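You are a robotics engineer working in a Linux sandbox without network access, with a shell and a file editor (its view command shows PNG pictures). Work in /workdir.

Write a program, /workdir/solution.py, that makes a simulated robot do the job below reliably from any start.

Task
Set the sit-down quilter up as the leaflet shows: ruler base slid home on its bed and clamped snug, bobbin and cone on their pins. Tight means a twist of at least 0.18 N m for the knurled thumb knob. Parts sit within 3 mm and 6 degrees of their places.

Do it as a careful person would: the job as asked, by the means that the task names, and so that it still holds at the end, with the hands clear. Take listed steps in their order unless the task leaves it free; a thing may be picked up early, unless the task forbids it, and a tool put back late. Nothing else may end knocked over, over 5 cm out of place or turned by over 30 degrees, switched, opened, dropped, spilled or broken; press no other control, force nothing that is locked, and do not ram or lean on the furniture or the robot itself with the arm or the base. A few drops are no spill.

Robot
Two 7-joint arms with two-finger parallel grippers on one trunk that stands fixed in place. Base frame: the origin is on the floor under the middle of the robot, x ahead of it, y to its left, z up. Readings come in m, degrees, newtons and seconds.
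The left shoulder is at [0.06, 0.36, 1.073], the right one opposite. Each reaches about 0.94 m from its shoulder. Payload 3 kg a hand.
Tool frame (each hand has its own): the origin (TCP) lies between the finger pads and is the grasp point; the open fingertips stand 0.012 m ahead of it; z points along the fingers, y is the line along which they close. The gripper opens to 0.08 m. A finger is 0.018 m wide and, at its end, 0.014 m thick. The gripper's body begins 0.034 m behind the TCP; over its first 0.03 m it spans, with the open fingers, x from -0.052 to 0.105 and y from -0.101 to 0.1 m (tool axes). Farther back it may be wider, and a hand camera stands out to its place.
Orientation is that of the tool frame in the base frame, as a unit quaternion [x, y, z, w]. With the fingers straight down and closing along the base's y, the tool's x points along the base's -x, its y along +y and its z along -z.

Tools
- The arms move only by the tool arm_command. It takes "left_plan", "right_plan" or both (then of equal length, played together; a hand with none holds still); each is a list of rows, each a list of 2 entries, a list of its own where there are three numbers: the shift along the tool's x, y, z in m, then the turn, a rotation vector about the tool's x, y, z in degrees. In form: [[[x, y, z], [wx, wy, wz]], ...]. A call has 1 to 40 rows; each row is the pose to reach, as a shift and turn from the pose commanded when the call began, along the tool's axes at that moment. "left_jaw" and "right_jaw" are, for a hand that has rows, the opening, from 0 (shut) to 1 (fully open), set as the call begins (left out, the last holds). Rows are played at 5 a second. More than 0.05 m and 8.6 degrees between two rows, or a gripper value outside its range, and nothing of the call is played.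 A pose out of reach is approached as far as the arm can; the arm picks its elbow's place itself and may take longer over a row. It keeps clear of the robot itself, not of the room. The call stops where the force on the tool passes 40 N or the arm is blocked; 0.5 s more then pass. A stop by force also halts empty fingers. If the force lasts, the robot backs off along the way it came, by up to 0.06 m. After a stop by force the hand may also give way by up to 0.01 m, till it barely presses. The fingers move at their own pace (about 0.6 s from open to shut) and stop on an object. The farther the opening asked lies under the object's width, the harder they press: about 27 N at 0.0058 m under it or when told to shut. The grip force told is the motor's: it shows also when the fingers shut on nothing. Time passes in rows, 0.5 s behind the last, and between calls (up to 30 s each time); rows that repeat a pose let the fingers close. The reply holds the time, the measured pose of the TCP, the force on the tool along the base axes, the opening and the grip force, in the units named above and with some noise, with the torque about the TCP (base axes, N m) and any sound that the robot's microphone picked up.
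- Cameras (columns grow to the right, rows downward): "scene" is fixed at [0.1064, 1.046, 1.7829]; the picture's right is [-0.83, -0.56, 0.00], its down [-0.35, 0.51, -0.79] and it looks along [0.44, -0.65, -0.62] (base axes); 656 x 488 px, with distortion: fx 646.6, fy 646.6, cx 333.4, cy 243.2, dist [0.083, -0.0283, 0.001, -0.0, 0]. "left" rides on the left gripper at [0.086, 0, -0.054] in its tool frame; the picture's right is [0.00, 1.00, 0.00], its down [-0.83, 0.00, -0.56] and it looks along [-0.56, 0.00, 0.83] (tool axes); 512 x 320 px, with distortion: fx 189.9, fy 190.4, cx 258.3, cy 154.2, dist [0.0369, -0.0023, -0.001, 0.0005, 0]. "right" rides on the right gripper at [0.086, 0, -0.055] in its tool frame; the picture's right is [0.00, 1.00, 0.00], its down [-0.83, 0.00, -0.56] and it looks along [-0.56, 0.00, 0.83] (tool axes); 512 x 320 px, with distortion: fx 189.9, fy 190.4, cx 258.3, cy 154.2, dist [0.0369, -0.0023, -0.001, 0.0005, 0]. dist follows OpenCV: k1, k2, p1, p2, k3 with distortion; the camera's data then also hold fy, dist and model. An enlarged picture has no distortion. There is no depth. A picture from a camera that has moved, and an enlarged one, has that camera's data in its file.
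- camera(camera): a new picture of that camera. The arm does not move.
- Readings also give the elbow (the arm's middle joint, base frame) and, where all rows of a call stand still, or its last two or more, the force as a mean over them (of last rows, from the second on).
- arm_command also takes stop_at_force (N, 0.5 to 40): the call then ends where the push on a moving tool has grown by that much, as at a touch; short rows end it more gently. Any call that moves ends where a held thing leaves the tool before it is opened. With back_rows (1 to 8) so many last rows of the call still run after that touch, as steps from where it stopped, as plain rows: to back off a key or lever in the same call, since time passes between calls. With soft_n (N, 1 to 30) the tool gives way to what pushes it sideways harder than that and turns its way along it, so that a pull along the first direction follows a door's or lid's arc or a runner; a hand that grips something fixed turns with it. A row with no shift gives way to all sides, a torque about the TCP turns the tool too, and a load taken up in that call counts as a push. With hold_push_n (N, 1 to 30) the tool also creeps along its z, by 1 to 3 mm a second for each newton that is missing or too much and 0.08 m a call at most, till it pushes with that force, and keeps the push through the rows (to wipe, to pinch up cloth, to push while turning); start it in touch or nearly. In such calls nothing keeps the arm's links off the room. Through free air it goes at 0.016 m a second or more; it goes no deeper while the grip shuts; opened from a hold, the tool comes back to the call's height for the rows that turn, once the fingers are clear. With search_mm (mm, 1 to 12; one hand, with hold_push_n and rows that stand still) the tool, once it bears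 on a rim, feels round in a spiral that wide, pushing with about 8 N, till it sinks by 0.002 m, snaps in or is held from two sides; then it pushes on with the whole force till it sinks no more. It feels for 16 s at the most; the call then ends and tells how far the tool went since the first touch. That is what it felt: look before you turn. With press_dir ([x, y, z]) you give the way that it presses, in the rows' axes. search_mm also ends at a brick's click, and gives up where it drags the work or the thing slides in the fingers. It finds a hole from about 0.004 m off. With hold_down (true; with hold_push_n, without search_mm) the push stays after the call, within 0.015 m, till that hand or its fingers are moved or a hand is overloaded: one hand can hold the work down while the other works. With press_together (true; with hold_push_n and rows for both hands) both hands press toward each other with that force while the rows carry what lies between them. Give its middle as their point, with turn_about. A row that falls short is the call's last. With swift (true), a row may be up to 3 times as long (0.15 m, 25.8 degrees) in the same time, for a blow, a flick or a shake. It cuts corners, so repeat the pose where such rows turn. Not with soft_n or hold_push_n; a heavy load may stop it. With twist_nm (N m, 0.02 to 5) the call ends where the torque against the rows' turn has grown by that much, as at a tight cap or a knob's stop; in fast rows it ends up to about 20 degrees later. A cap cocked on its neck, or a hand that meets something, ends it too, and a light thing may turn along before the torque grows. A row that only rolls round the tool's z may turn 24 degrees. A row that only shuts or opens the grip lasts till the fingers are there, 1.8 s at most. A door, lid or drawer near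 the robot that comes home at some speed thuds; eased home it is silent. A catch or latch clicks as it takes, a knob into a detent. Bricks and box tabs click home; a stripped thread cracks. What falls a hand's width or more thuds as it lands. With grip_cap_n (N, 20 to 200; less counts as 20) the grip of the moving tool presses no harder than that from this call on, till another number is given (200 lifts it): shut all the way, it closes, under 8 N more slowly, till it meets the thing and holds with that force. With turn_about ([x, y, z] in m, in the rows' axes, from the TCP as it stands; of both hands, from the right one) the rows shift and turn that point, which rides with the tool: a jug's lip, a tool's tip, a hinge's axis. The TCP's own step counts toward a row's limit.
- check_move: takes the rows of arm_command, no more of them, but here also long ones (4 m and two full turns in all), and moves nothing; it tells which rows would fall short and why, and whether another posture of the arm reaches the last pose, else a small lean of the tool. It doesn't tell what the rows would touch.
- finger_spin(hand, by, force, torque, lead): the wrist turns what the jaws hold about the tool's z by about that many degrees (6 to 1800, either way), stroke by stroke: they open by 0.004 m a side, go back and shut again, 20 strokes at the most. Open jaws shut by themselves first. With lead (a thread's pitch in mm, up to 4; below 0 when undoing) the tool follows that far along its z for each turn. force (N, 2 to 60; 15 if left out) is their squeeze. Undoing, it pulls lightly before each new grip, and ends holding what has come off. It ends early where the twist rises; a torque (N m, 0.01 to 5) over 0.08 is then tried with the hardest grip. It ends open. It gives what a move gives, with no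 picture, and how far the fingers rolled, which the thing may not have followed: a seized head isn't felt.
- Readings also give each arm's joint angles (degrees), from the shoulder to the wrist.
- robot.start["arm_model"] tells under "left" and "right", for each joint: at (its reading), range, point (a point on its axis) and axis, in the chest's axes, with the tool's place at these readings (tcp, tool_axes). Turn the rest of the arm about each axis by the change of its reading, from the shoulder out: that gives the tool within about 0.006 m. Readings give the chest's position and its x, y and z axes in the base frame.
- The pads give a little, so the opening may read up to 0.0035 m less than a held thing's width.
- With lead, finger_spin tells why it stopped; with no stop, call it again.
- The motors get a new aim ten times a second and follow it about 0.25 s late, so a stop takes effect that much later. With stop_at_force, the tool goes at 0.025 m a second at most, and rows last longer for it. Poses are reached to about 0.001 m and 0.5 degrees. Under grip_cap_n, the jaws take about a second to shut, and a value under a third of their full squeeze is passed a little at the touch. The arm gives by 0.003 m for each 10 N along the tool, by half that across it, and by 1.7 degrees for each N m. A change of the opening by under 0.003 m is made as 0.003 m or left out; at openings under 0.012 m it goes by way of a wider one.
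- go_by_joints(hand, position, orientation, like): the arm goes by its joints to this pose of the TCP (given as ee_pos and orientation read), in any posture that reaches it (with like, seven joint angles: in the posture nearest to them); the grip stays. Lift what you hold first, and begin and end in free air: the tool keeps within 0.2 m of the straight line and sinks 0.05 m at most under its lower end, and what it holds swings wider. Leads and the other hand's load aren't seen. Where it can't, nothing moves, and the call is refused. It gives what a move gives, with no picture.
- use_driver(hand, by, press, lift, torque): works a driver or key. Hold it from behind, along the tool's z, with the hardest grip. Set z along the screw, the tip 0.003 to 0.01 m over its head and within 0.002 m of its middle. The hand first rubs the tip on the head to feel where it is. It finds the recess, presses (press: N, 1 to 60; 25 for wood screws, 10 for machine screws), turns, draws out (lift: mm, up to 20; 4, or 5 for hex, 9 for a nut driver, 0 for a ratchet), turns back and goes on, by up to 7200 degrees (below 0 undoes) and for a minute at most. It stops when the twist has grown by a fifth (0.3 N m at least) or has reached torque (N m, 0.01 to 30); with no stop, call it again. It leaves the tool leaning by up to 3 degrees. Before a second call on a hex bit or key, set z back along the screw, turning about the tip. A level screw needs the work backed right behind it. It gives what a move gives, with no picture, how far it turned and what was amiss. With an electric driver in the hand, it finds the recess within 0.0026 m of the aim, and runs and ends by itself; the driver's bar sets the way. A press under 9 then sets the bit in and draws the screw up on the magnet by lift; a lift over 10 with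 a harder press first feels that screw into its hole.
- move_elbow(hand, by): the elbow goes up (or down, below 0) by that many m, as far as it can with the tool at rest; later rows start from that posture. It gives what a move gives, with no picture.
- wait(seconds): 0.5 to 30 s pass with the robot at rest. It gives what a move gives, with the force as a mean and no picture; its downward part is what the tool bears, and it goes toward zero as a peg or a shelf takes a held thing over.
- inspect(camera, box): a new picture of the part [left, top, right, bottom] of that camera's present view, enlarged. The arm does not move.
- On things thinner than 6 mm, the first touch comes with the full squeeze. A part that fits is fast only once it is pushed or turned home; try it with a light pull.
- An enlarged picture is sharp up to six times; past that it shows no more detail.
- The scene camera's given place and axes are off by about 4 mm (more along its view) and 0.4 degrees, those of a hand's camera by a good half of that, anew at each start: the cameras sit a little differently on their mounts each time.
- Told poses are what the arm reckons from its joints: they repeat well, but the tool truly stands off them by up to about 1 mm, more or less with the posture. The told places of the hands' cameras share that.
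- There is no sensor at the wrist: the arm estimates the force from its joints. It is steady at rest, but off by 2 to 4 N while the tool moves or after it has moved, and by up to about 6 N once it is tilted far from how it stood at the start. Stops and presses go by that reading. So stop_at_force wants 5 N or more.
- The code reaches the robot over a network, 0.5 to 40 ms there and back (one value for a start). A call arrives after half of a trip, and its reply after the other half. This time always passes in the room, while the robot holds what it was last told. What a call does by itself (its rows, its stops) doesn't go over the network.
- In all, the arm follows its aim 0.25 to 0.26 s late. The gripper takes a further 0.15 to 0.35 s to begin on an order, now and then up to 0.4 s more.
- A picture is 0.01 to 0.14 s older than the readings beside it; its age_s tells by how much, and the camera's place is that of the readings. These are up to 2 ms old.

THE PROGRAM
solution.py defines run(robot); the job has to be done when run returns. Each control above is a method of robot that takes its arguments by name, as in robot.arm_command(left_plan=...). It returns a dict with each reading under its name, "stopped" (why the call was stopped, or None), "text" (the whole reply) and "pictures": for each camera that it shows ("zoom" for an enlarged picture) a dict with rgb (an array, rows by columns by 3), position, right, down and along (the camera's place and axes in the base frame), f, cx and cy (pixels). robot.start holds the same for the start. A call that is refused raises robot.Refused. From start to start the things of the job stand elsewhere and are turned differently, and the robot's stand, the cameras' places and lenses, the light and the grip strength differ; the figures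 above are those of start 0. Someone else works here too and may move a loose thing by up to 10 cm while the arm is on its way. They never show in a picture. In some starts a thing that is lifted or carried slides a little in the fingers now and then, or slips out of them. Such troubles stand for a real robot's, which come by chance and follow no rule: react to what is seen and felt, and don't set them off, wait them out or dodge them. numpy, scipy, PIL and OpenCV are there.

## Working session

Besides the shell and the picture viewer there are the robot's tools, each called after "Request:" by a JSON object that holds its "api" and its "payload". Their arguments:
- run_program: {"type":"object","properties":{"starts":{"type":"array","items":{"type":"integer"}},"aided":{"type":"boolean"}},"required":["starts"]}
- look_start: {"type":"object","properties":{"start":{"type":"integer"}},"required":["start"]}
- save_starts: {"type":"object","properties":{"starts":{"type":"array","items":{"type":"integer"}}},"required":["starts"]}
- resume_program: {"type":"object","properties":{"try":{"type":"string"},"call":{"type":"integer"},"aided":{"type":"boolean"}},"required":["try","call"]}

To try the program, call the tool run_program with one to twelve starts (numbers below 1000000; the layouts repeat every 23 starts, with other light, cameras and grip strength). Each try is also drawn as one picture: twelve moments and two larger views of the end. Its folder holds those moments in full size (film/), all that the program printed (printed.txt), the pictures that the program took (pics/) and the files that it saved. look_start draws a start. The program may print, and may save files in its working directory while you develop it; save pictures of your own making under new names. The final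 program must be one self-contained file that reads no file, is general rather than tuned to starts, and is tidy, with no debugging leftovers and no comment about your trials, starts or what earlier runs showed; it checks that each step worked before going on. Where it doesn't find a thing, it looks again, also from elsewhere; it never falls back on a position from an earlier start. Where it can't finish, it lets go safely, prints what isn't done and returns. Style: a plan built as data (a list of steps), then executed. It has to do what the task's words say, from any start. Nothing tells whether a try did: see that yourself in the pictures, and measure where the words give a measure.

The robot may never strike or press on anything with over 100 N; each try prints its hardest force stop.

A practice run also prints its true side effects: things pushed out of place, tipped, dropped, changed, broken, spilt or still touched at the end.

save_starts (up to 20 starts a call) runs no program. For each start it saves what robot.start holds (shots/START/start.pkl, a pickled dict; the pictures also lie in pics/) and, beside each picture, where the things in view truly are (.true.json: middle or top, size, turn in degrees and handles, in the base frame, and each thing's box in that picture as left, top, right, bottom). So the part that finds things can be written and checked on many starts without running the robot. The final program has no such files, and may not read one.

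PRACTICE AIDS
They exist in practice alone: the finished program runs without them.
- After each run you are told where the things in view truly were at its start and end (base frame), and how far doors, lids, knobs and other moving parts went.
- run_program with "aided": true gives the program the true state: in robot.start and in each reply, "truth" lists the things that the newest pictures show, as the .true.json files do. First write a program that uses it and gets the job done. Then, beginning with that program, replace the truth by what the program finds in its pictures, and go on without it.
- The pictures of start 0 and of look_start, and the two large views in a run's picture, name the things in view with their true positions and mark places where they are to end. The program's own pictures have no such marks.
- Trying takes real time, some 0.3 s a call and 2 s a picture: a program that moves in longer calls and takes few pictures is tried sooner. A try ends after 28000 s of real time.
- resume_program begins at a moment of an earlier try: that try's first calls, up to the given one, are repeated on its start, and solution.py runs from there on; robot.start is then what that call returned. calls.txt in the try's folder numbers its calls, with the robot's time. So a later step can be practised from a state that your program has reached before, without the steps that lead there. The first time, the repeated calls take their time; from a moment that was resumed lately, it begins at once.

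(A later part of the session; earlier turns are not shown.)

```bash
cd /workdir/dev; cat e_move.py
```

```text
# ---------------------------------------------------------------- moving

NOMINAL_MOUNT = aimed((0.0856, 0, -0.0547), vec(-0.5624, 0, 0.8269), Y)
PADS = Lines([line for s in (-1, 1) for line in (
    [(0.0087, s * 0.04932, -0.0041), (0.0087, s * 0.04932, 0.0059), (0, s, 0)],
    [(0.006, s * 0.04782, -0.0059), (-0.008, s * 0.04782, -0.0059), (0, s, 0)],
    [(0.0077, s * 0.041, 0.0103), (0.0077, s * 0.0475, 0.0103), (0, 0, 1)],
    [(-0.0089, s * 0.042, -0.0052), (-0.0089, s * 0.0475, -0.0052), (0, 0, -1)])], dark)
CAMERA = Block((0.02, -0.022, -0.1), (0.112, 0.022, -0.04))
WIDE_OPEN = 0.08


class Trouble(Exception):
    """A step did not work out."""


class Room:
    """The blocks that the arms must keep clear of, by the name of their thing."""

    def __init__(self):
        self.things = {"stand": [Block((-0.3, -0.6, 0), (0.21, 0.6, TABLE))]
                       + [post(0.09, TABLE, 0.9, shift(0.05, y)) for y in (-0.36, 0.36)],
                       "table": [Block((0.45, -2, TABLE - 0.04), (1.3, 2, TABLE))]}
        self.table_front, self.detours = None, []

    def blocks(self, skip=(), above=0.0):
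        return [block for name, blocks in self.things.items() if name not in skip
                for block in blocks if block.top > above]

    def clearance(self, centres, radii, skip=(), above=0.0):
        """The least distance of balls (..., k, 3) from the things."""
        least = np.full(centres.shape[:-2], 1.0)
        low, high = (end(centres.reshape(-1, 3), 0) for end in (np.min, np.max))
        for block in self.blocks(skip, above):
            if block.distance((low + high) / 2) - norm(high - low) / 2 < 0.1:
                least = np.minimum(least, (block.distance(centres) - radii).min(-1))
        return least

    def hand_room(self, poses, opening, skip=(), floor=0.0, near=()):
        """A hand's clearance; its fingers may come close to a floor of the given height and to the things named near."""
        balls = hand_balls(opening)
        body, fingers = balls[balls[:, 2] < -0.03], balls[balls[:, 2] >= -0.03]
        least = np.minimum(self.clearance(placed(poses, body), body[:, 3], skip),
                           self.clearance(placed(poses, fingers), fingers[:, 3], skip + near, floor + 0.001))
        corners = np.array([(x, y, 0.012) for x in (-0.009, 0.009) for y in (-opening / 2 - 0.014, opening / 2 + 0.014)])
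        return np.where(placed(poses, corners)[..., 2].min(-1) > floor, least, -1)

    def ways(self, a, b, opening, load, skip):
        """The lowest clear ways for a hand with a load, one for each sense of turning, as lists of poses."""
        def room(poses):
            return min(self.hand_room(poses, opening, skip).min(), self.clearance(placed(poses, load), 0, skip).min())

        needed = min(0.02, 0.85 * room([a, b]) - 0.001)
        tracks = [[vec(*point[:2], max(a[2, 3], b[2, 3]) + rise) for point in (a[:3, 3], *detour, b[:3, 3])]
                  for detour in [[]] + self.detours + [detour[::-1] for detour in self.detours]
                  for rise in (0, 0.025, 0.05, 0.09, 0.14, 0.22, 0.32)]
        tracks.sort(key=lambda points: norm(np.diff(points, axis=0), axis=1).sum() + 3 * points[0][2])
        for long_way in (False, True):
            for points in tracks:
                across = swept(a, b, points, long_way)
                way = [a, *between(a, across[0], 0.06, 90)[:-1], *across, *between(across[-1], b, 0.06, 90)]
                if room(way[1::3]) >= needed and room(along(way)) >= needed:
                    yield way
                    break

    def supports(self, spot, skip):
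        """The heights of the low, flat tops at or near a spot."""
        return sorted({round(block.top, 4) for block in self.blocks(skip, TABLE - 0.001)
                       if block.top < TABLE + 0.02 and block.distance(vec(*spot[:2], block.top)) < 0.015})


def along(path):
    """The poses of a path, and two more between each pair of them."""
    return [path[0]] + [moved(a @ turn(rotation_to(a, b), k), k * (b[:3, 3] - a[:3, 3]))
                        for a, b in zip(path, path[1:]) for k in (1 / 3, 2 / 3, 1)]


def placed(poses, balls):
    """The centres (..., k, 3) of balls that ride on each of the poses."""
    poses = np.asarray(poses)
    return np.einsum("...ij,kj->...ki", poses[..., :3, :3], balls[:, :3]) + poses[..., None, :3, 3]


class Hand:
    """One arm with its gripper and camera."""

    def __init__(self, robot, side, room, readings):
        self.robot, self.side, self.room, self.readings = robot, side, room, readings
        self.kin = Kinematics(robot.start, side)
        self.lens = robot.start["pictures"][side]
        self.mount = NOMINAL_MOUNT
        self.bias = (camera_pose(self.lens) @ inv(NOMINAL_MOUNT))[:3, 3] - self.pose[:3, 3]
        self.aim = self.pose
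        self.part, self.seat, self.width, self.trail = None, None, None, []
        self.other = None
        self.random = np.random.default_rng(0)

    # Readings

    def read(self, name):
        return np.array(self.readings[f"{self.side}_{name}"], float)

    @property
    def pose(self):
        return frame(Rotation.from_quat(self.read("orientation")).as_matrix(), self.read("ee_pos"))

    @property
    def joints(self):
        return self.read("joint angles")

    @property
    def gap(self):
        return float(self.read("finger_gap"))

    @property
    def load(self):
        """The pose of the part that the hand holds."""
        return self.pose @ self.seat

    @property
    def holding(self):
        return self.part is not None and self.gap > self.width - 0.004

    def call(self, control, **arguments):
        try:
            reply = getattr(self.robot, control)(**arguments)
        except self.robot.Refused as refusal:
            raise Trouble(f"{control} was refused: {refusal}") from refusal
        self.readings.update(reply)
        return reply

    # Looking

    def look(self, point, radius):
        """An enlarged view of the surroundings of a point."""
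        local = apply(inv(self.pose @ self.mount), point)
        middle = self.lens["f"] * local[:2] / max(local[2], 0.02) + (self.lens["cx"], self.lens["cy"])
        size = vec(*self.lens["rgb"].shape[1::-1])
        half = np.clip(self.lens["f"] * radius / max(local[2], 0.02) / size[1], 1 / 12, 0.499) * size
        middle = np.clip(middle, half, size - 1 - half)
        return self.picture(np.r_[middle - half, middle + half])

    def picture(self, box):
        picture = self.call("inspect", camera=self.side, box=[int(round(edge)) for edge in box])["pictures"]["zoom"]
        tool = moved(camera_pose(picture) @ inv(NOMINAL_MOUNT), -self.bias)
        view = View(picture, tool @ self.mount, [block.at(tool) for block in self.finger_blocks()])
        view.tool = tool
        return view

    def panorama(self):
        """The camera's whole view, and the two halves of what lies ahead of the fingers."""
        wide, high = self.lens["rgb"].shape[1::-1]
        return [self.picture(vec(*box) * (wide, high, wide, high))
                for box in ((0, 0, 0.998, 0.997), (0.06, 0.06, 0.56, 0.56), (0.45, 0.06, 0.95, 0.56))]

    def finger_blocks(self):
        y = self.gap / 2
        return [Block((-0.05, -0.102, -0.1), (0.021, 0.102, -0.033))] + [
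            Block((-wide, s * (y + inner), back), (wide, s * (y + outer), front))
            for s in (-1, 1) for wide, inner, outer, back, front in
            ((0.0098, -0.001, 0.0155, -0.008, 0.0115), (0.0112, 0.005, 0.027, -0.035, -0.006))]

    def calibrate(self):
        """Finds how the camera sits on its mount, from the open fingers' pads."""
        views = [self.look(apply(self.pose, (0, s * 0.046, 0.001)), 0.018) for s in (-1, 1)]
        tool = views[0].tool
        _, seen = scan([PADS], views, [tool], grid(*[(-0.0078, 0.0078, 0.0006)] * 3), 0.0005)
        about_camera = Lines([[*apply(inv(NOMINAL_MOUNT), line[:2]), line[2] @ NOMINAL_MOUNT[:3, :3]]
                              for line in PADS.lines], dark)
        for view in views:
            view.hiders = []
        seen, share = fit([about_camera], seen @ NOMINAL_MOUNT, views, level(0.002, 0.002, 0.1, 0.1), 0.0008)
        if share > 0.6:
            self.mount = NOMINAL_MOUNT @ inv(seen) @ tool @ NOMINAL_MOUNT
        return share > 0.6

    # Straight moves

    def send(self, poses, opening=None, **options):
        """Plays poses as rows; tells why the call was stopped, if it was."""
        options[f"{self.side}_plan"] = [[apply(inv(self.aim), pose[:3, 3]).tolist(), rotation_to(self.aim, pose).tolist()]
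                                        for pose in poses]
        if opening is not None:
            options[f"{self.side}_jaw"] = float(np.clip(opening / WIDE_OPEN, 0, 1))
        stopped = self.call("arm_command", **options)["stopped"]
        distance, degrees = apart(self.pose, poses[-1])
        followed = not stopped and distance < 0.004 and degrees < 2 and not {"hold_push_n", "soft_n"} & set(options)
        self.aim = poses[-1] if followed else self.pose
        return stopped

    def slide(self, *goals, step=0.03, degrees=7.0, rest=2, opening=None, **options):
        """Goes straight through the goals; tells why it stopped short, if it did."""
        poses = [pose for a, b in zip((self.aim,) + goals, goals) for pose in between(a, b, step, degrees)]
        poses += poses[-1:] * rest
        for first in range(0, len(poses), 40):
            stopped = self.send(poses[first:first + 40], opening if first == 0 else None, **options)
            if stopped:
                return stopped
        return None

    def go(self, *goals, **options):
        """Goes straight through free air to the last goal."""
        stopped = self.slide(*goals, **options)
        if stopped or apart(self.pose, goals[-1])[0] > 0.006:
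            raise Trouble(f"the {self.side} hand did not get through ({stopped or 'out of reach'})")

    def settle(self, goal):
        """Takes out what is left between the tool and the goal."""
        for _ in range(3):
            miss = goal[:3, 3] - self.pose[:3, 3]
            if norm(miss) < 0.0006:
                break
            self.send([moved(self.aim, 0.6 * miss)] * 3)
        self.aim = goal

    def fingers(self, opening):
        self.send([self.aim] * 6, opening)

    # Planning

    def body(self, joints):
        """Balls of the arm and a few round the hand, as centres and radii."""
        tool = self.kin.tool(joints)
        rough = np.array([(0, -0.06, -0.06, 0.06), (0, 0.06, -0.06, 0.06), (0.07, 0, -0.06, 0.04), (0, 0, -0.13, 0.06)])
        return np.concatenate([self.kin.balls(joints), placed(tool, rough)], 1), np.r_[ARM_BALLS[:, 4], rough[:, 3]]

    def arm_room(self, joints, with_other=True):
        """The clearance of the links from the room, of the hand from its shoulder, and between the arms."""
        centres, radii = self.body(joints)
        least = self.room.clearance(centres[:, 3:len(ARM_BALLS)], radii[3:len(ARM_BALLS)])
        own = norm(centres[:, 9:, None] - np.concatenate(
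            [centres[:, :2], np.tile(self.kin.shoulder[:3, 3], (len(centres), 1, 1))], 1)[:, None], axis=-1)
        least = np.minimum(least, (own - radii[9:, None] - 0.09).min((1, 2)))
        if with_other:
            others, other_radii = self.other.body(self.other.joints)
            gaps = norm(centres[:, :, None] - others[0], axis=-1) - radii[:, None] - other_radii
            least = np.minimum(least, gaps.min((1, 2)) - 0.03)
        return least

    def rate(self, starts, path, with_other=False):
        """How well (1 is ample, 0 is not at all) the path can be followed from each starting posture."""
        poses = [path[0]] + [pose for a, b in zip(path, path[1:]) for pose in between(a, b, 0.03, 8)]
        passed = self.kin.follow(starts, poses)
        flat = passed.reshape(-1, 7)
        good = np.minimum(self.kin.margin(flat) / 15, self.arm_room(flat, with_other) / 0.03)
        good = good.reshape(passed.shape[:2]).min(1)
        jump = np.abs(np.diff(passed, axis=1, prepend=passed[:, :1])).max((1, 2))
        missed = norm(self.kin.tool(passed[:, -1])[:, :3, 3] - path[-1][:3, 3], axis=1) > 0.002
        return np.where(missed, -1, np.minimum(np.minimum(good, 2 - jump / 15), 1))

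    def posture_for(self, path, with_other=False):
        """The best starting posture for a path, as (rating, joints)."""
        starts = self.kin.solutions(path[0], 4.0)
        if len(starts):
            starts = starts[self.arm_room(starts, with_other) > 0]
        if not len(starts):
            return -1.0, None
        rating = self.rate(starts, path, with_other)
        best = np.argmax(rating - norm(starts - self.joints, axis=1) / 1200)
        return rating[best], starts[best]

    def best_pose(self, options):
        """Of some (pose, cost), the one that leaves most room to hand and arm, or None."""
        rooms = self.room.hand_room([pose for pose, _ in options], WIDE_OPEN)
        costs = [cost + apart(self.pose, pose)[1] / 1500 for pose, cost in options]
        bounds = np.minimum(rooms / 0.04, 1) - costs - (rooms < 0.012)
        best = 0.2, None
        for index in np.argsort(-bounds)[:24]:
            if bounds[index] > best[0] + 0.05:
                value = min(bounds[index], self.posture_for([options[index][0]], True)[0] - costs[index])
                best = max(best, (value, options[index][0]), key=lambda choice: choice[0])
        return best[1]

    def free(self, a, b, needed):
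        """Whether the straight way in joint space keeps the needed clearance."""
        joints = np.linspace(a, b, int(np.abs(b - a).max() / 3) + 2)
        return all(self.transit_room(joints[first::stride]).min() >= needed
                   for first, stride in ((len(joints) // 2, len(joints)), (0, 5), (0, 1)))

    def transit_room(self, joints):
        tool = self.kin.tool(joints)
        least = np.minimum(self.arm_room(joints), self.room.hand_room(tool, self.gap))
        if self.part:
            load = placed(tool @ self.seat, self.part.corners)
            least = np.minimum(least, self.room.clearance(load, 0))
            x, _, z = load.mean(-2).T
            least = np.min([least, x - self.room.table_front + 0.04, TABLE + 0.5 - z], 0)
        return least

    def raised(self, joints, needed):
        """Postures (with how far they lead) that draw the tool up and toward the robot, clear of everything."""
        pose, found = self.kin.tool(joints)[0], [(0.0, joints)]
        for back, up in itertools.product((0, 0.06, 0.14), (0.03, 0.08, 0.15, 0.25, 0.35)):
            lifted = self.kin.follow(joints, between(pose, moved(pose, (-back, 0, up)), 0.05, 8))[0, -1]
            if self.kin.margin(lifted)[0] > 3 and self.free(joints, lifted, needed):
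                found.append((back + up, lifted))
        return found

    def route(self, goal):
        """Postures that lead clear of everything to the goal posture: directly, or up, across and down."""
        start = self.joints
        needed = min(0.035, 0.85 * self.transit_room(np.array([start, goal])).min() - 0.002)
        if self.free(start, goal, needed):
            return [start, goal]
        pairs = itertools.product(self.raised(start, needed), self.raised(goal, needed))
        for (_, a), (_, b) in sorted(pairs, key=lambda pair: pair[0][0] ** 2 + pair[1][0] ** 2)[:120]:
            if self.free(a, b, needed):
                return [start, a, b, goal]
        return self.roundabout(start, goal, needed)

    def roundabout(self, start, goal, needed):
        """A clear way between two postures, from two random trees grown toward each other."""
        trees = [[[start]], [[goal]]]
        for turn_number in range(1500):
            spread = 25 + turn_number / 4
            target = np.clip(start + self.random.random() * (goal - start) + spread * self.random.normal(size=7),
                             self.kin.low + 8, self.kin.high - 8)
            grown, facing = trees[turn_number % 2], trees[1 - turn_number % 2]
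            branch = min(grown, key=lambda way: norm(way[-1] - target))
            target = branch[-1] + (target - branch[-1]) * min(1, 45 / norm(target - branch[-1]))
            if not self.free(branch[-1], target, needed):
                continue
            grown.append(branch + [target])
            meeting = min(facing, key=lambda way: norm(way[-1] - target))
            if self.free(target, meeting[-1], needed):
                way = (grown[-1] + meeting[::-1])[::1 if turn_number % 2 == 0 else -1]
                short = [way.pop(0)]
                while way:
                    last = next((i for i in range(len(way) - 1, 0, -1) if self.free(short[-1], way[i], needed)), 0)
                    short.append(way[last])
                    way = way[last + 1:]
                return short
        raise Trouble(f"the {self.side} arm finds no clear way")

    def hop(self, joints):
        pose = self.kin.tool(joints)[0]
        self.trail += [self.joints, joints]
        stopped = self.call("go_by_joints", hand=self.side, position=pose[:3, 3].tolist(),
                            orientation=Rotation.from_matrix(pose[:3, :3]).as_quat().tolist(),
                            like=joints.tolist())["stopped"]
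        self.aim = pose if not stopped and apart(self.pose, pose)[0] < 0.004 else self.pose
        if stopped:
            raise Trouble(f"the {self.side} arm was stopped on its way ({stopped})")

    def swing(self, goal):
        """Goes by the joints to a posture, in hops that are short enough to keep to the checked way."""
        way = self.route(goal)
        for a, b in zip(way, way[1:]):
            for joints in np.linspace(a, b, int(np.ceil(np.abs(b - a).max() / 40)) + 1)[1:]:
                self.hop(joints)

    def postures_along(self, way, then, before=None):
        """Postures that keep the tool on a way and can then follow a path, or None.

        They begin at the present posture or, to plan ahead, at any from which the path before can be followed.
        """
        def toll(good, weight):
            return weight * (1 - good) ** 2 + 1000 * (good < 0.12)

        ways, costs = self.joints[None, None], np.zeros(1)
        if before:
            starts = self.kin.solutions(before[0], 4.0)
            ways = np.stack([starts, self.kin.follow(starts, along(before))[:, -1]], 1)
            costs = toll(self.rate(starts, before), 40)
        for pose in way:
            joints = self.kin.solutions(pose, 2.5)
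            if not len(joints) or costs.min() > 1000:
                return None
            good = np.minimum(np.minimum(self.kin.margin(joints) / 15, self.arm_room(joints, not before) / 0.03), 1)
            steps = norm(joints[:, None] - ways[:, -1], axis=-1)
            totals = costs + (steps / 30) ** 3 + 1000 * (steps > 75)
            ways = np.concatenate([ways[totals.argmin(1)], joints[:, None]], 1)
            costs = totals.min(1) + toll(good, 10)
        costs += toll(self.rate(ways[:, -1], then), 40)
        return ways[costs.argmin()] if costs.min() < 1000 else None

    def hop_along(self, postures):
        for joints in postures:
            if np.abs(joints - self.joints).max() > 1:
                self.hop(joints)

    def carry(self, path):
        """Brings what the hand holds to the start of a path, low over the table if the arm can."""
        for way in self.room.ways(self.aim, path[0], self.gap, apply(self.seat, self.part.corners), ()):
            postures = self.postures_along(way[1:], path)
            if postures is not None:
                self.hop_along(postures)
                return self.go(path[0])
        return self.travel(path)

    def just_ahead(self, path, rating):
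        """Whether a short, straight move leads to the path, in a posture that follows it well enough."""
        distance, degrees = apart(self.pose, path[0])
        if distance > 0.2 or degrees > 30:
            return False
        passed = self.kin.follow(self.joints, between(self.pose, path[0], 0.02, 6))[0]
        room = self.transit_room(np.vstack([self.joints, passed]))
        return (room.min() >= min(0.03, 0.85 * min(room[0], room[-1]) - 0.002)
                and self.rate(self.joints, [self.pose] + path, True)[0] >= rating)

    def travel(self, path, opening=None, posture=None):
        """Brings the tool to the start of a path, in the given posture or in one that can follow all of it."""
        if posture is None:
            rating, posture = self.posture_for(path, True)
            if rating <= 0:
                raise Trouble(f"the {self.side} arm cannot reach")
            if self.just_ahead(path, min(0.7, rating - 0.1)):
                posture = None
        if posture is not None:
            self.swing(posture)
        self.go(path[0], opening=opening)
```

```bash
cd /workdir/dev; cat c_vis.py f_find.py
```

```text
# ---------------------------------------------------------------- shapes

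class Block:
    """A box, or with corner = its half width a cylinder: for clearances and lines of sight."""

    def __init__(self, low, high, corner=0.0, pose=np.eye(4)):
        low, high = np.minimum(low, high), np.maximum(low, high)
        self.pose, self.half, self.corner = pose @ shift(*(low + high) / 2), (high - low) / 2, corner
        up = np.abs(self.pose[2, :3])
        extent = up @ (self.half - (corner, corner, 0)) + corner * norm(up[:2])
        self.bottom, self.top = self.pose[2, 3] - extent, self.pose[2, 3] + extent

    def at(self, pose):
        return Block(-self.half, self.half, self.corner, pose @ self.pose)

    def distance(self, points):
        over = np.abs(apply(inv(self.pose), points)) - self.half
        flat = over[..., :2] + self.corner
        side = norm(np.maximum(flat, 0), axis=-1) + np.minimum(flat.max(-1), 0) - self.corner
        both = np.stack([side, over[..., 2]], -1)
        return norm(np.maximum(both, 0), axis=-1) + np.minimum(both.max(-1), 0)

    def hides(self, eye, points):
        start = apply(inv(self.pose), eye)
        way = apply(inv(self.pose), points) - start + 1e-12
        a, b = (-self.half - start) / way, (self.half - start) / way
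        enter, leave = np.minimum(a, b).max(-1), np.maximum(a, b).min(-1)
        return (np.minimum(leave, 1) - np.maximum(enter, 0)) * norm(way, axis=-1) > 0.0002


def post(radius, bottom, top, pose=np.eye(4)):
    return Block((-radius, -radius, bottom), (radius, radius, top), radius, pose)


def prism(corners, bottom, top):
    """A solid between two rings of points; the corners go counter-clockwise."""
    return np.array([[(x, y, z) for x, y in corners] for z in (bottom, top)])


def round_solid(radius, bottom, top, top_radius=None, at=(0, 0)):
    angles = np.linspace(0, 2 * np.pi, 48, endpoint=False)
    ring = np.c_[np.cos(angles), np.sin(angles)]
    return np.array([np.c_[ring * r + at, np.full(48, z)]
                     for r, z in ((radius, bottom), (top_radius or radius, top))])


def rounded(corners, radii):
    """The outline with its right-angled corners rounded off."""
    corners, outline = np.array(corners, float), []
    for i, radius in enumerate(np.broadcast_to(radii, len(corners))):
        back, on = unit(corners[i - 1] - corners[i]), unit(corners[(i + 1) % len(corners)] - corners[i])
        angles = np.linspace(0, np.pi / 2, 7 if radius else 1)
        outline += [corners[i] + radius * (back * (1 - np.sin(a)) + on * (1 - np.cos(a))) for a in angles]
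    return outline


def rectangle(x0, y0, x1, y1):
    return [(x0, y0), (x1, y0), (x1, y1), (x0, y1)]


# ---------------------------------------------------------------- pictures

class View:
    """An undistorted picture with the pose of its camera."""

    def __init__(self, picture, pose, hiders=()):
        self.rgb = np.asarray(picture["rgb"], np.float32)
        self.f, self.centre = picture["f"], vec(picture["cx"], picture["cy"])
        self.pose, self.eye, self.hiders = pose, pose[:3, 3], list(hiders)
        self.size = vec(*self.rgb.shape[1::-1])
        self.cache = {}

    def depth(self, points):
        return (points - self.eye) @ self.pose[:3, 2]

    def project(self, points):
        local = (points - self.eye) @ self.pose[:3, :3]
        return self.f * local[..., :2] / np.maximum(local[..., 2:], 1e-3) + self.centre

    def rays(self, pixels):
        flat = (np.asarray(pixels, float) - self.centre) / self.f
        return np.concatenate([flat, np.ones(flat.shape[:-1] + (1,))], -1) @ self.pose[:3, :3].T

    def at_height(self, pixels, z):
        rays = self.rays(pixels)
        return self.eye + rays * (z - self.eye[2]) / np.minimum(rays[..., 2:], -1e-3)

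    def shows(self, points, hiders=(), border=3):
        pixels = self.project(points)
        seen = np.all((pixels > border) & (pixels < self.size - 1 - border), -1)
        for block in self.hiders + list(hiders):
            seen &= ~block.hides(self.eye, points)
        return seen

    def layer(self, tint, blur):
        """The picture, or one tint of it, smoothed."""
        key = tint, round(max(blur, 0.7), 1)
        if key not in self.cache:
            smooth = cv2.GaussianBlur(self.rgb, (0, 0), key[1])
            self.cache[key] = smooth if tint is None else tint(*np.moveaxis(smooth + 6, -1, 0))
        return self.cache[key]

    def sample(self, tint, blur, pixels):
        pixels = np.asarray(pixels, np.float32)
        return cv2.remap(self.layer(tint, blur), pixels[..., 0], pixels[..., 1], cv2.INTER_LINEAR,
                         borderMode=cv2.BORDER_REPLICATE)


def dark(r, g, b):
    return -0.3 * np.log(r + g + b)


def bright(r, g, b):
    return -dark(r, g, b)


def busy(r, g, b):
    return 4 * np.hypot(*np.gradient(dark(r, g, b)))


def cream(r, g, b):
    return 4 * (1.6 * g - 0.6 * r - b) / (r + g + b) + 0.5 * bright(r, g, b)


def blue(r, g, b):
    return (b - r) / (r + g + b)


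def unblue(r, g, b):
    return dark(r, g, b) - blue(r, g, b)


def yellow(r, g, b):
    return (3 * g - r - 2 * b) / (r + g + b) / 2


def brassy(r, g, b):
    return (r - b) / (r + g + b)


def purple(r, g, b):
    return (r + b - 2 * g) / (r + g + b)


class Outline:
    """The silhouette of some solids. The tint is stronger within it; None is any contrast."""

    def __init__(self, solids, tint, hiders=(), keep=None):
        self.solids, self.tint, self.hiders, self.keep = solids, tint, hiders, keep

    def edges(self, pose, view, spacing):
        """Points of the outline (the thing's frame) and its outward normals in the picture."""
        eye = apply(inv(pose), view.eye)
        mask = np.zeros(view.rgb.shape[:2], np.uint8)
        starts, ends = [], []
        for low, high in self.solids:
            low_next, high_next = np.roll(low, -1, 0), np.roll(high, -1, 0)
            up = np.cross(low, low_next).sum(0)
            side = np.sum(np.cross(low_next - low, high - low) * (eye - low), 1) > 0
            for a, b, contour in ((low, low_next, side != (up @ (eye - low[0]) < 0)),
                                  (high, high_next, side != (up @ (eye - high[0]) > 0)),
                                  (low, high, side != np.roll(side, 1))):
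                starts.append(a[contour])
                ends.append(b[contour])
            for face in [low, high, *np.stack([low, low_next, high_next, high], 1)]:
                corners = np.clip(view.project(apply(pose, face)), -4000, 4000)
                cv2.fillPoly(mask, [np.round(corners * 8).astype(np.int32)], 1, shift=3)
        points, normals = sample_lines(np.vstack(starts), np.vstack(ends), pose, view, spacing)
        pixels = view.project(apply(pose, points))
        ahead, behind = (ndimage.map_coordinates(mask, (pixels + way * normals).T[::-1], order=0).astype(int)
                         for way in (2, -2))
        keep = (ahead != behind) & (self.keep(points) if self.keep else True)
        return points[keep], (normals * (behind - ahead)[:, None])[keep]


class Lines:
    """Straight edges, each as its two ends and a direction that leads away from the tint."""

    def __init__(self, lines, tint, hiders=()):
        self.lines, self.tint, self.hiders = np.array(lines, float), tint, hiders

    def edges(self, pose, view, spacing):
        found = []
        for start, end, outward in self.lines:
            points, normals = sample_lines(start[None], end[None], pose, view, spacing)
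            away = view.project(apply(pose, points + 1e-4 * outward)) - view.project(apply(pose, points))
            found.append((points, normals * np.sign(np.sum(away * normals, 1))[:, None]))
        return tuple(np.vstack(part) for part in zip(*found))


def sample_lines(starts, ends, pose, view, spacing):
    way = view.project(apply(pose, ends)) - view.project(apply(pose, starts)) + 1e-9
    total = np.r_[0, np.cumsum(np.minimum(norm(way, axis=1), 1500))]
    along = np.interp(np.arange(spacing / 2, total[-1], spacing), total, np.arange(len(total)))
    line = along.astype(int)
    points = starts[line] + (ends - starts)[line] * (along - line)[:, None]
    return points, unit(way[line])[:, ::-1] * (1, -1)


def visible_edges(feature, pose, view, spacing, hiders):
    points, normals = feature.edges(pose, view, spacing)
    seen = view.shows(apply(pose, points), [block.at(pose) for block in feature.hiders] + list(hiders))
    return points[seen], normals[seen]


def find_edges(view, tint, pixels, normals, reach):
    """For each point, how far along its normal an edge lies (pixels), and how clear it is (0 to 1)."""
    step = max(reach / 8, 0.5)
    offsets = np.arange(-round(reach / step) - 2, round(reach / step) + 3) * step
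    across = normals[:, None, ::-1] * (1, -1) * max(1.5, step)
    line = pixels[:, None] + offsets[:, None] * normals[:, None]
    colour = sum(view.sample(None, step, line + k * across) for k in (-1, 0, 1)) / 3
    contrast = norm(colour[:, 2:] - colour[:, :-2], axis=-1) / (colour[:, 1:-1].mean(-1) + 40) / 4
    slope = contrast
    if tint is not None:
        strength = sum(view.sample(tint, step, line + k * across) for k in (-1, 0, 1)) / 3
        slope = np.maximum(strength[:, :-2] - strength[:, 2:], 0)
    peak = (slope[:, 1:-1] >= slope[:, :-2]) & (slope[:, 1:-1] >= slope[:, 2:])
    best = np.argmax(peak * slope[:, 1:-1] * np.exp(-0.7 * (offsets[2:-2] / reach) ** 2), 1) + 1
    rows = np.arange(len(pixels))
    clear = np.clip(peak[rows, best - 1] * slope[rows, best] / (0.02 * min(step, 1)), 0, 1)
    if step <= 0.5:
        near = np.clip(best[:, None] + np.arange(-2, 3), 1, slope.shape[1] - 2)
        best, slope = near[rows, np.argmax(contrast[rows[:, None], near], 1)], contrast
    before, at, after = (slope[rows, best + k] for k in (-1, 0, 1))
    fraction = np.clip(0.5 * (after - before) / np.maximum(2 * at - before - after, 1e-9), -0.5, 0.5)
    return offsets[best + 1] + fraction * step, clear


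def fit(features, pose, views, freedom, reach=0.004, hiders=(), about=None):
    """Refines a pose on the edges in the views.

    freedom is how far it may be off: three lengths and three angles, along and about the axes of a frame
    (upright at the pose if none is given). Returns the pose and the share of its outline that is borne out.
    """
    prior = 1 / np.maximum(np.r_[freedom[:3], np.radians(freedom[3:])], 1e-7) ** 2
    first = carrier = shift(*pose[:3, 3]) if about is None else about
    seat, share = inv(first) @ pose, 0.0
    for scale in (1, 1, 0.6, 0.35, 0.2, 0, 0):
        slopes, errors, weights, widths = [], [], [], []
        for view, feature in itertools.product(views, features):
            points, normals = visible_edges(feature, pose, view, 4, hiders)
            if not len(points):
                continue
            world = apply(pose, points)
            width = max(2.5, scale * reach * view.f / np.median(view.depth(world)))
            pixels = view.project(world)
            error, clear = find_edges(view, feature.tint, pixels, normals, width)
            local = np.c_[normals, -np.sum(normals * (pixels - view.centre), 1) / view.f]
            pull = (local * view.f / view.depth(world)[:, None]) @ view.pose[:3, :3].T @ carrier[:3, :3]
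            slopes.append(np.c_[pull, np.cross(apply(seat, points), pull)])
            errors.append(error)
            weights.append(clear)
            widths.append(np.full(len(error), width))
        if sum(map(len, errors)) < 12:
            return first @ seat, 0.0
        slopes, errors, weights, widths = map(np.concatenate, (slopes, errors, weights, widths))
        off = np.r_[apply(inv(first), carrier[:3, 3]), np.radians(rotation_to(first, carrier))]
        change = np.zeros(6)
        for tolerance in (1.0, 0.5, 0.3, 0.25):
            weight = weights / (1 + ((errors - slopes @ change) / (tolerance * widths)) ** 2) ** 2 / widths ** 2
            change = np.linalg.solve(slopes.T * weight @ slopes + np.diag(prior),
                                     slopes.T @ (weight * errors) - prior * off)
        carrier = carrier @ shift(*change[:3]) @ turn(change[3:], np.degrees(1))
        pose = carrier @ seat
        share = np.mean(weights * (np.abs(errors - slopes @ change) < 1.3))
    return pose, share


def level(length, height=0.0, yaw=0.0, lean=0.0):
    """The freedom of a thing that stands on something."""
    return vec(length, length, height, lean, lean, yaw)


def scan(features, views, rests, offsets, width, hiders=()):
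    """The best of the rest poses shifted by any of the offsets, as (score, pose)."""
    best = 0.0, rests[0]
    for rest in rests:
        total, count = np.zeros(len(offsets)), 0
        for view, feature in itertools.product(views, features):
            span = width * view.f / norm(rests[0][:3, 3] - view.eye)
            points, normals = feature.edges(rest, view, 1.5 * span)
            world = apply(rest, points)
            seen = np.ones(len(points), bool)
            for block in [block.at(rest) for block in feature.hiders] + list(hiders):
                seen &= ~block.hides(view.eye, world)
            if not seen.any():
                continue
            pixels = view.project(world[seen] + offsets[:, None])
            inner, outer = (view.sample(feature.tint, span / 2, pixels + way * normals[seen])
                            for way in (-span, span))
            step = norm(inner - outer, axis=-1) / 600 if feature.tint is None else inner - outer
            inside = np.all((pixels > 0) & (pixels < view.size), -1)
            total, count = total + (np.tanh(step / 0.06) * inside).sum(1), count + seen.sum()
        if count and total.max() / count > best[0]:
            best = total.max() / count, moved(rest, offsets[total.argmax()])
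    return best


def grid(*ranges):
    """All combinations of (first, last, step) along x, y and z."""
    return np.array(list(itertools.product(*(np.arange(a, b + 1e-9, step) for a, b, step in ranges))))


def camera_pose(picture):
    return frame(Rotation.from_matrix(np.c_[picture["right"], picture["down"], picture["along"]]).as_matrix(),
                 picture["position"])


# ---------------------------------------------------------------- finding things

def likely_spots(part, views, spots, hiders, count):
    """Where, on a grid (rows, columns, 3) of spots, the pictures show a patch of the part's tint and size."""
    tint, cell = part.features[0].tint, norm(spots[0, 0] - spots[0, 1])
    best = np.zeros(spots.shape[:2])
    for view in views:
        seen = view.shows(spots, hiders)
        if seen.any():
            strength = view.sample(tint or busy, 0.7, view.project(spots))
            patch, around = (ndimage.gaussian_filter(strength * seen, k * part.radius / cell)
                             / (ndimage.gaussian_filter(1.0 * seen, k * part.radius / cell) + 1e-6) for k in (0.4, 1.2))
            best = np.maximum(best, seen * (patch - np.maximum(around, np.median(strength[seen]))))
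    peaks = np.argwhere((best == ndimage.maximum_filter(best, int(1.5 * part.radius / cell))) & (best > 0.004))
    return [spots[tuple(peak)] for peak in sorted(peaks, key=lambda peak: -best[tuple(peak)])[:count]]


def sharpest(views, point, hiders, count=3):
    """The views that show a point best, one for each place of a camera."""
    chosen = []
    for view in sorted(views, key=lambda view: norm(view.eye - point) / view.f):
        if view.shows(point, hiders, 12) and all(norm(view.eye - other.eye) > 0.01 for other in chosen):
            chosen.append(view)
    return chosen[:count]


def evidence(features, pose, views, width, hiders=()):
    """How well (up to 1) the tints inside and outside of the outlines agree with the pose."""
    return scan(features, views, [pose], np.zeros((1, 3)), width, hiders)[0]


def match(part, stance, views, spot, heights, hiders):
    """The part's best pose of a stance, on a support near the spot, as (certainty, pose)."""
    views = sharpest(views, spot, hiders)
    spread, step = 0.5 * part.radius + 0.006, 0.0015 + 0.045 * part.radius
    found = [(0.0, None)]
    for height in heights if views else ():
        eye, z = views[0].eye, height + part.centre(stance[0])[2]
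        x, y, _ = eye + (spot - eye) * (z - eye[2]) / (spot[2] - eye[2])
        found.append(scan(part.features, views, [shift(x, y, height) @ rest for rest in stance],
                          grid((-spread, spread, step), (-spread, spread, step), (0, 0, 1)), 0.75 * step, hiders))
    score, pose = max(found, key=lambda candidate: candidate[0])
    if score < 0.2:
        return 0.0, None
    freedom = level(0.01, 0.0003, 6 if len(stance) > 1 else 0)
    pose, share = fit(part.features, pose, views[:1], freedom, 1.2 * step, hiders)
    pose = max([pose] + [pose @ twin for twin in part.twins],
               key=lambda pose: evidence(part.marks, pose, views[:1], 0.002, hiders))
    features = part.features if stance is UPRIGHT else part.features[:1]
    return share * min(evidence([feature], pose, views[:1], 0.6 * step, hiders) for feature in features), pose
```

```bash
cd /workdir/dev; cat g_bench.py h_handle.py
```

```text
# ---------------------------------------------------------------- the bench: what lies where

DOWN = aimed((0, 0, 0), -Z, -X)
# Where a camera stands and what it looks at to search the table (the machine's frame).
VANTAGES = [((-0.27, 0.02, 0.36), (-0.13, 0.02, 0)), ((-0.27, -0.42, 0.36), (-0.1, -0.42, 0)),
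            ((0.04, 0.16, 0.34), (0.07, -0.04, 0)), ((0.04, -0.54, 0.34), (0.07, -0.36, 0)),
            ((-0.2, 0.26, 0.38), (-0.05, 0.26, 0)), ((-0.27, -0.16, 0.2), (-0.05, -0.14, 0)),
            ((0.11, -0.2, 0.47), (0.11, -0.18, 0))]

# Ways round the ends of the machine.
DETOURS = [[(0.08, -0.52, 0), (-0.15, -0.52, 0)], [(0.04, 0.19, 0), (-0.18, 0.17, 0)], [(-0.19, -0.1, 0)]]


class Bench:
    """The two hands, the machine and the loose things as they were last seen."""

    def __init__(self, robot):
        self.room, readings = Room(), dict(robot.start)
        self.hands = self.left, self.right = [Hand(robot, side, self.room, readings) for side in ("left", "right")]
        self.left.other, self.right.other = self.right, self.left
        self.machine, self.table_front = None, None
        self.poses, self.views = {}, []

    def note(self, part, pose):
        self.poses[part] = pose
        self.room.things[part.name] = [block.at(pose) for block in part.blocks]

    def forget(self, part):
        self.room.things.pop(part.name, None)

    def locate(self, part):
        if part.name not in self.room.things:
            self.find(part)

    def hiders(self, *skip):
        return self.room.blocks(("table", "stand", "risers", "parts board") + skip)

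    def on_machine(self, pose):
        return inv(self.machine) @ pose

    def nearest_hands(self, point):
        return sorted(self.hands, key=lambda hand: norm(hand.kin.shoulder[:3, 3] - point))

    def stand_by(self, hand):
        rest = moved(DOWN, (0.45, 0.52 * hand.kin.outward, 1.14))
        if apart(hand.pose, rest)[0] > 0.05:
            hand.travel([rest])

    def face(self, hand, point, eyes):
        """Brings a hand's camera to the first of the places from where it can well look at the point."""
        options = []
        for rank, eye in enumerate(eyes):
            for roll in (0, 35, -35, 70, -70, 110, -110, 180):
                tool = aimed(eye, point - eye, np.cross(X + Z, point - eye)) @ turn(Z, roll) @ inv(NOMINAL_MOUNT)
                options.append((tool, 0.05 * rank + abs(roll) / 900))
        tool = hand.best_pose(options)
        if tool is not None:
            hand.travel([tool], WIDE_OPEN)
        return tool is not None

    def find_machine(self):
        """Looks down on the table from both sides and finds the machine and the table's edge."""
        for x, middle in ((0.62, 0.03), (0.68, 0.2), (0.68, -0.15)):
            for hand in self.nearest_hands(vec(0, middle * 10, 1)):
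                hand.travel([moved(DOWN, (x, middle + 0.25 * hand.kin.outward, 1.14))], WIDE_OPEN)
                if hand.mount is NOMINAL_MOUNT:
                    hand.calibrate()
            self.views = self.left.panorama() + self.right.panorama()
            rests = [on_plane(x + 0.18, middle + 0.12, TABLE, yaw) for yaw in range(-12, 13, 3)]
            _, pose = scan([FOOT, NEEDLE_PLATE], self.views[::3], rests,
                           grid((-0.15, 0.15, 0.008), (-0.28, 0.25, 0.008), (0, 0, 1)), 0.006)
            pose, share = fit([FOOT, NEEDLE_PLATE, *CONE_PIN], pose, self.views, level(0.02, 0, 4), 0.008)
            if share > 0.45:
                self.place_machine(pose)
                edge, _ = fit([TABLE_EDGE], pose, self.views, vec(0.02, 0, 0, 0, 0, 0), 0.012)
                self.table_front = TABLE_FRONT + self.on_machine(edge)[0, 3]
                self.room.table_front = edge[0, 3] + TABLE_FRONT
                return
        raise Trouble("the machine is not in sight")

    def place_machine(self, pose):
        self.machine = pose
        self.room.things["machine"] = [block.at(pose) for block in MACHINE_BLOCKS]
        self.room.things["pins"] = [block.at(pose) for block in PINS]
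        self.room.things["table"] = [block.at(pose) for block in (TABLE_TOP, TABLE_FRAME)]
        self.room.things["furnishings"] = [block.at(pose) for block in (LEAFLET, *REGULATOR)]
        self.room.detours = [list(apply(pose, points)) for points in DETOURS]

    def match(self, part, views, spot):
        """The part's pose if the views show it near the spot. Only a part that was seen before may have toppled."""
        heights = [TABLE] if part in (BASE, BOARD) else self.room.supports(spot, (part.name, *(p.name for p in LOOSE)))
        for stance in part.stances[:None if part in self.poses else 1]:
            certainty, pose = match(part, stance, views, spot, heights, self.hiders(part.name))
            print("    match", part.name, np.round(spot, 3), round(certainty, 2))  # dev
            if certainty >= part.sure:
                return pose
        return None

    def search(self, part, views, hand=None):
        """Notes the part where the views show it; a hand's camera, if given, enlarges each likely spot."""
        xs, ys = np.meshgrid(np.arange(-0.26, 0.17, 0.004), np.arange(-0.6, 0.44, 0.004))
        spots = apply(self.machine, np.stack([xs, ys, 0 * xs + 0.006 + part.centre(part.stances[0][0])[2]], -1))
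        likely = likely_spots(part, views, spots, self.hiders(part.name), 5)
        if part is BASE:
            likely = list(spots[-35:60:-35, 12:-20:32].reshape(-1, 3))
        if part is KNOB and BOARD in self.poses:
            likely = [apply(self.poses[BOARD], (x, 0, 0.028)) for x in (-0.0685, 0.0685)] + likely
        for spot in ([part.centre(self.poses[part])] if part in self.poses else []) + likely:
            pose = self.match(part, views, spot)
            if pose is None and hand and part.radius < 0.05:
                pose = self.match(part, [hand.look(spot, 3 * part.radius)], spot)
            if pose is not None:
                self.note(part, pose)
                return True
        return False

    def find(self, part):
        """Looks for a part from one vantage after another, those near its last place first."""
        self.forget(part)
        vantages = [apply(self.machine, pair) for pair in VANTAGES]
        if part in self.poses:
            vantages.sort(key=lambda pair: norm(pair[1] - self.poses[part][:3, 3]))
        for eye, point in vantages:
            eyes = [eye + offset for offset in (0 * X, 0.05 * Z, -0.05 * X, 0.1 * Z - 0.08 * X)]
            for hand in self.nearest_hands(eye):
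                self.stand_by(hand.other)
                if self.face(hand, point, eyes):
                    if self.search(part, [hand.look(point, 1), hand.look(point, 0.15)], hand):
                        return
                    break
        raise Trouble(f"the {part.name} is not to be seen")

    def take_stock(self):
        """Finds the machine and every loose thing."""
        self.find_machine()
        self.stock(JAW)
        missing = [part for part in (BOARD, JAW, BASE, CONE, WASHER, KNOB, BOBBIN) if not self.stock(part)]
        for part in missing:
            self.find(part)

    def stock(self, part):
        found = self.search(part, self.views)
        if found and part is BOARD:
            self.room.things["risers"] = [block.at(self.poses[BOARD]) for block in RISERS]
        return found


# ---------------------------------------------------------------- taking and setting down

class Grip:
    """Where the tool stands in a part's frame, how wide the part is there and how little the grip is liked."""

    def __init__(self, pose, width, cost=0.0):
        self.pose, self.width, self.cost = pose, width, cost
        self.opening = min(max(width + 0.018, 0.036), WIDE_OPEN)


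def from_above(width, tips, tilt, at=(0, 0), yaw=0, cost=0.0):
    """A grip whose fingertips go down to the given height; a positive tilt raises the camera."""
    tool = turn(Z, yaw) @ DOWN @ turn(Y, tilt)
    anchor = apply(tool, (-0.006 * np.sin(np.radians(2 * tilt)), 0, 0.012))
    lowest = apply(tool, [(x, 0, 0.012) for x in (-0.009, 0.009)])[:, 2].min()
    return Grip(moved(tool, (at[0] - anchor[0], at[1] - anchor[1], tips - lowest)), width, cost + abs(tilt) / 200)


def across(width, height, tilt, short=0.003, cost=0.0):
    """A grip on a turned part at a height of its axis, with the TCP short of the axis."""
    return Grip(shift(z=height) @ DOWN @ turn(Y, tilt) @ shift(z=-short), width, cost)


class Goal:
    """A pose for a part.

    lead is the way back from it to where its approach begins, near names the things that it is fitted to,
    and twist is how far it must be possible to turn it there about its axis.
    """

    def __init__(self, pose, lead=0.03 * Z, near=(), twist=0):
        self.pose, self.lead, self.near, self.twist = pose, lead, near, twist

    def path(self, pose, grip):
        at = pose @ grip.pose
        twisted = [pose @ turn(Z, k * self.twist) @ grip.pose for k in (-1, 1, 0) if self.twist]
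        return [moved(at, self.lead), at, *twisted, at @ shift(z=-0.04)]


TILTS = (0, 15, -15, 30, -28, 45, -45, 60)
CARRY_GRIPS = {
    BOBBIN: [from_above(0.025, 0.0012, tilt) for tilt in TILTS],
    WASHER: [from_above(0.0218, 0.0008, tilt) for tilt in TILTS[:5]],
    KNOB: [from_above(0.015, KNOB_HEAD + 0.008, tilt) for tilt in TILTS] + [
        across(0.015, 0.037, 70, 0.002), across(0.028, 0.01, 90), across(0.028, 0.01, -90)],
    CONE: [from_above(0.0216, 0.0885, tilt) for tilt in TILTS],
    JAW: [from_above(0.052, 0.0012 - JAW_THICK, tilt, (0, y), yaw, abs(y) * 5)
          for tilt in TILTS[:6] for yaw in (90, -90) for y in (0, -0.02, 0.02)]}


def spins(part, pose):
    """The poses in which a part looks the same."""
    return [pose @ turn(Z, yaw) for yaw in range(0, 360, 15)] if part.turned else [pose]


def underside(part, pose):
    return min(block.at(pose).bottom for block in part.blocks)


class Handler(Bench):
    """Picks parts up, keeps track of how they sit in the fingers, and sets them down."""

    def roomy(self, paths, cost, *surroundings):
        """Those of the paths that leave the hand room, as (cost, path)."""
        rooms = self.room.hand_room([path[1] for path in paths], *surroundings)
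        kept = np.flatnonzero(rooms > 0.003)
        if len(kept):
            rooms[kept] = self.room.hand_room([along(paths[i]) for i in kept], *surroundings).min(1)
        return [(cost + max(1 - room / 0.014, 0), path) for path, room in zip(paths, rooms) if room > 0.003]

    def pick_paths(self, part, grip):
        """Ways in and out, along the fingers or from straight above."""
        found, floor = [], underside(part, self.poses[part])
        for upright in (0, 1):
            paths = []
            for pose in spins(part, self.poses[part]):
                at = pose @ grip.pose
                back = Z if upright else -at[:3, 2]
                paths.append([moved(at, 0.07 * back), at, moved(at, 0.015 * Z), moved(at, 0.015 * Z + 0.025 * back)])
            found += self.roomy(paths, 0.15 * upright, grip.opening, (part.name,), floor, ("risers",))
        return found

    def put_paths(self, part, grip, goals):
        found = []
        for goal in goals:
            paths = [goal.path(pose, grip) for pose in spins(part, goal.pose)]
            floor = underside(part, goal.pose) if goal.lead[2] > 0.01 else TABLE
            found += self.roomy(paths, 0, grip.width + 0.012, (part.name,), floor, goal.near)
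        return found

    def plan(self, part, grips, goals, hands=None):
        """The hand, grip, first posture and paths of the cheapest way to bring a part to a goal, or None."""
        queue, tolls, tries = [], {}, 0
        for grip in grips:
            picks = self.pick_paths(part, grip)
            puts = self.put_paths(part, grip, goals) if picks else []
            for (pick_cost, pick), (put_cost, put), hand in itertools.product(picks, puts, hands or self.hands):
                turning = np.arccos(np.clip((np.sum(pick[1][:3, :3] * put[1][:3, :3]) - 1) / 2, -1, 1))
                reach = sum(abs(path[1][1, 3] - hand.kin.shoulder[1, 3]) for path in (pick, put))
                cost = grip.cost + pick_cost + put_cost + turning / 5 + reach / 4
                queue.append((cost, len(queue), 0, hand, grip, pick, put))
        heapq.heapify(queue)
        while queue and tries < 16:
            cost, number, checked, hand, grip, pick, put = heapq.heappop(queue)
            if checked < 2:
                path = (pick, put)[checked]
                if (hand, id(path)) not in tolls:
                    tolls[hand, id(path)] = 1 - hand.posture_for(path)[0]
                if tolls[hand, id(path)] < 0.8:
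                    heapq.heappush(queue, (cost + tolls[hand, id(path)], number, checked + 1, hand, grip, pick, put))
                continue
            tries += 1
            for way in self.room.ways(pick[-1], put[0], grip.width, apply(inv(grip.pose), part.corners), (part.name,)):
                postures = hand.postures_along(way[1:], put, pick)
                if postures is not None:
                    print("plan", part.name, hand.side, round(cost, 2), tries, len(way), np.round([pick[1][:3, 2], put[1][:3, 2]], 2).tolist())  # dev
                    return hand, grip, postures[0], pick, put
        return None

    def close_in(self, hand, part, grip, lead):
        """Approaches a part while watching it; tells whether it still lies where it was seen."""
        views = []
        for share_of_way in (1, 0.45):
            pose = self.poses[part]
            if views:
                hand.go(moved(pose @ grip.pose, share_of_way * lead), step=0.02)
            views.append(hand.look(part.centre(pose), 1.3 * part.radius + 0.012))
            pose, share = fit(part.features, pose, views, level(0.006, 0.001, 4), 0.006, self.hiders(part.name))
            certainty = evidence(part.features, pose, views[-1:], 0.0015, self.hiders(part.name))
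            print("  close", part.name, round(share, 2), round(certainty, 2), pose[:3, 3] - self.poses[part][:3, 3])  # dev
            if share < 0.35 or certainty < 0.35:
                return False
            upright = part.turned and abs(pose[2, 2]) > 0.9
            self.note(part, frame(self.poses[part][:3, :3], pose[:3, 3]) if upright else pose)
        return True

    def look_again(self, hand, part):
        self.forget(part)
        if not self.search(part, [hand.look(part.centre(self.poses[part]), part.radius + 0.11)], hand):
            self.find(part)

    def pick(self, hand, part, grip, path, posture):
        """Picks a part up; if it is not where it was seen, finds it again and says no."""
        self.note(part, path[1] @ inv(grip.pose))
        self.stand_by(hand.other)
        hand.travel(path, grip.opening, posture)
        if self.close_in(hand, part, grip, path[0][:3, 3] - path[1][:3, 3]) and self.grasp(hand, part, grip):
            miss = hand.aim[:3, 3] - path[1][:3, 3]
            hand.go(*[moved(pose, miss) for pose in path[2:]], step=0.008)
            self.check_hold(hand)
            return True
        hand.go(path[0], opening=grip.opening)
        self.look_again(hand, part)
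        return False

    def fetch(self, part, grips, goals, hands=None):
        """Brings a part to where its approach to a goal begins. Gives the hand and the goal's pose, or None."""
        for _ in range(4):
            move = self.plan(part, grips, goals, hands)
            if not move:
                return None
            hand, grip, posture, pick, put = move
            if self.pick(hand, part, grip, pick, posture):
                hand.carry(put)
                self.check_hold(hand)
                return hand, put[1] @ inv(grip.pose)
        raise Trouble(f"the {part.name} could not be gripped")

    def grasp(self, hand, part, grip):
        goal = self.poses[part] @ grip.pose
        if hand.slide(goal, step=0.008, stop_at_force=12):
            return False
        hand.settle(goal)
        hand.fingers(0)
        if not -0.004 < hand.gap - grip.width < 0.0015:
            hand.fingers(grip.opening)
            return False
        seat = inv(hand.pose) @ self.poses[part]
        hand.part, hand.width, hand.trail = part, hand.gap, []
        hand.seat = moved(seat, Y * (inv(grip.pose)[1, 3] - seat[1, 3]))
        self.forget(part)
        return True

    def check_hold(self, hand):
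        """Looks at how the part sits between the fingers and takes note of any slip."""
        part, pose = hand.part, hand.load
        if not hand.holding:
            raise Trouble(f"the {part.name} has left the fingers")
        if part is BASE:
            return
        view = hand.look(part.centre(pose), 1.3 * part.radius + 0.008)
        features, tool = part.features + part.marks, hand.pose
        kept, share = fit(features, pose, [view], vec(0.0002, 0.0002, 0.0002, 0.2, 0.2, 0.2), 0.001, about=tool)
        slid, slid_share = fit(features, pose, [view], vec(0.002, 0.0003, 0.002, 0.5, 4, 0.5), 0.005, about=tool)
        print("  hold", part.name, *[f"{s:.2f} {np.round((apply(inv(tool), part.centre(p)) - part.centre(hand.seat)) * 1000, 1)} {np.round(rotation_to(hand.seat, inv(tool) @ p) @ hand.seat[:3, :3].T, 1)}" for s, p in ((share, kept), (slid_share, slid))])  # dev
        hand.seat = inv(tool) @ (slid if slid_share > share + 0.15 else kept)

    def sight(self, hand, features, pose, points, freedom, skip):
        """Refines the pose of something near a hand, from both sides and past what the hand holds."""
        start, views, points = hand.aim, [], apply(pose, points)
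        hiders = self.hiders(*skip)
        for side in (-1, 1):
            for aside, back in ((0.05, 0.015), (0.035, 0.03), (0.03, 0.06), (0.01, 0.08)):
                station = start @ shift(0, side * aside, -back)
                load = [block.at(station @ hand.seat) for block in hand.part.blocks]
                eye = apply(station, hand.mount[:3, 3])
                if not any(block.hides(eye, points).any() for block in load + hiders) and hand.just_ahead([station], 0.15):
                    hand.go(station, step=0.02)
                    views.append(hand.look(points.mean(0), 0.02 + norm(points[0] - points[-1]) / 2))
                    views[-1].hiders += load
                    hand.go(start, step=0.02)
                    break
        seen, share = fit(features, pose, views, freedom, 0.004, hiders, frame(pose[:3, :3], points[0]))
        print("  sight", len(views), round(share, 2), np.round((apply(seen @ inv(pose), points[0]) - points[0]) * 1000, 1), np.round(rotation_to(pose, seen), 2))  # dev
        return seen if share > 0.35 else pose

    def release(self, hand, back=0.04):
        """Opens the fingers, draws the hand back and notes where the part was left."""
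        part, pose = hand.part, hand.load
        hand.fingers(hand.width + 0.012)
        hand.part = None
        self.note(part, pose)
        hand.go(hand.aim @ shift(z=-back), step=0.012)

    def put_down(self, hand, pose):
        """Lowers the held part on to its support and lets it go."""
        goal = pose @ inv(hand.seat)
        hand.go(moved(goal, 0.008 * Z), step=0.012)
        hand.slide(moved(goal, -0.0006 * Z), step=0.002, stop_at_force=8)
        self.release(hand)

    def confirm(self, hand, part, pose, tolerance):
        """Checks that a part which was let go is seen at a pose, from where the hand stands or from the front."""
        point, hiders = part.centre(pose), self.hiders(part.name)
        eyes = [point + self.machine[:3, :3] @ (-0.13, y, z) for z in (0.1, 0.16) for y in (0, 0.06, -0.06)]
        for again in (False, True):
            if not again or self.face(hand, point, eyes):
                view = hand.look(point, 1.3 * part.radius + 0.012)
                seen, share = fit(part.features, pose, [view], level(0.002, 0.0005, 0.5, 0.5), 0.004, hiders)
                certainty = evidence(part.features, seen, [view], 0.0015, hiders)
                print("  confirm", part.name, round(share, 2), round(certainty, 2), np.round((part.centre(seen) - point) * 1000, 1))  # dev
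                if min(share, certainty) > 0.3 and norm(part.centre(seen) - point) < tolerance:
                    return
        self.forget(part)
        raise Trouble(f"the {part.name} is not seen in its place")

    def recover(self):
        """Empties the hands after a mishap: what they still hold goes back the way it came."""
        for hand in self.hands:
            if hand.holding:
                hand.hop_along(hand.trail[::-1])
                self.put_down(hand, self.poses[hand.part])
            elif hand.part:
                self.poses[hand.part] = shift(*hand.part.centre(hand.load)[:2], TABLE) @ hand.part.stances[0][0]
                hand.part = None
            back = hand.aim @ shift(z=-0.04)
            here, there = self.room.hand_room([hand.aim, back], hand.gap)
            if here < min(there, 0.01):
                hand.slide(back, step=0.01, stop_at_force=15)
```

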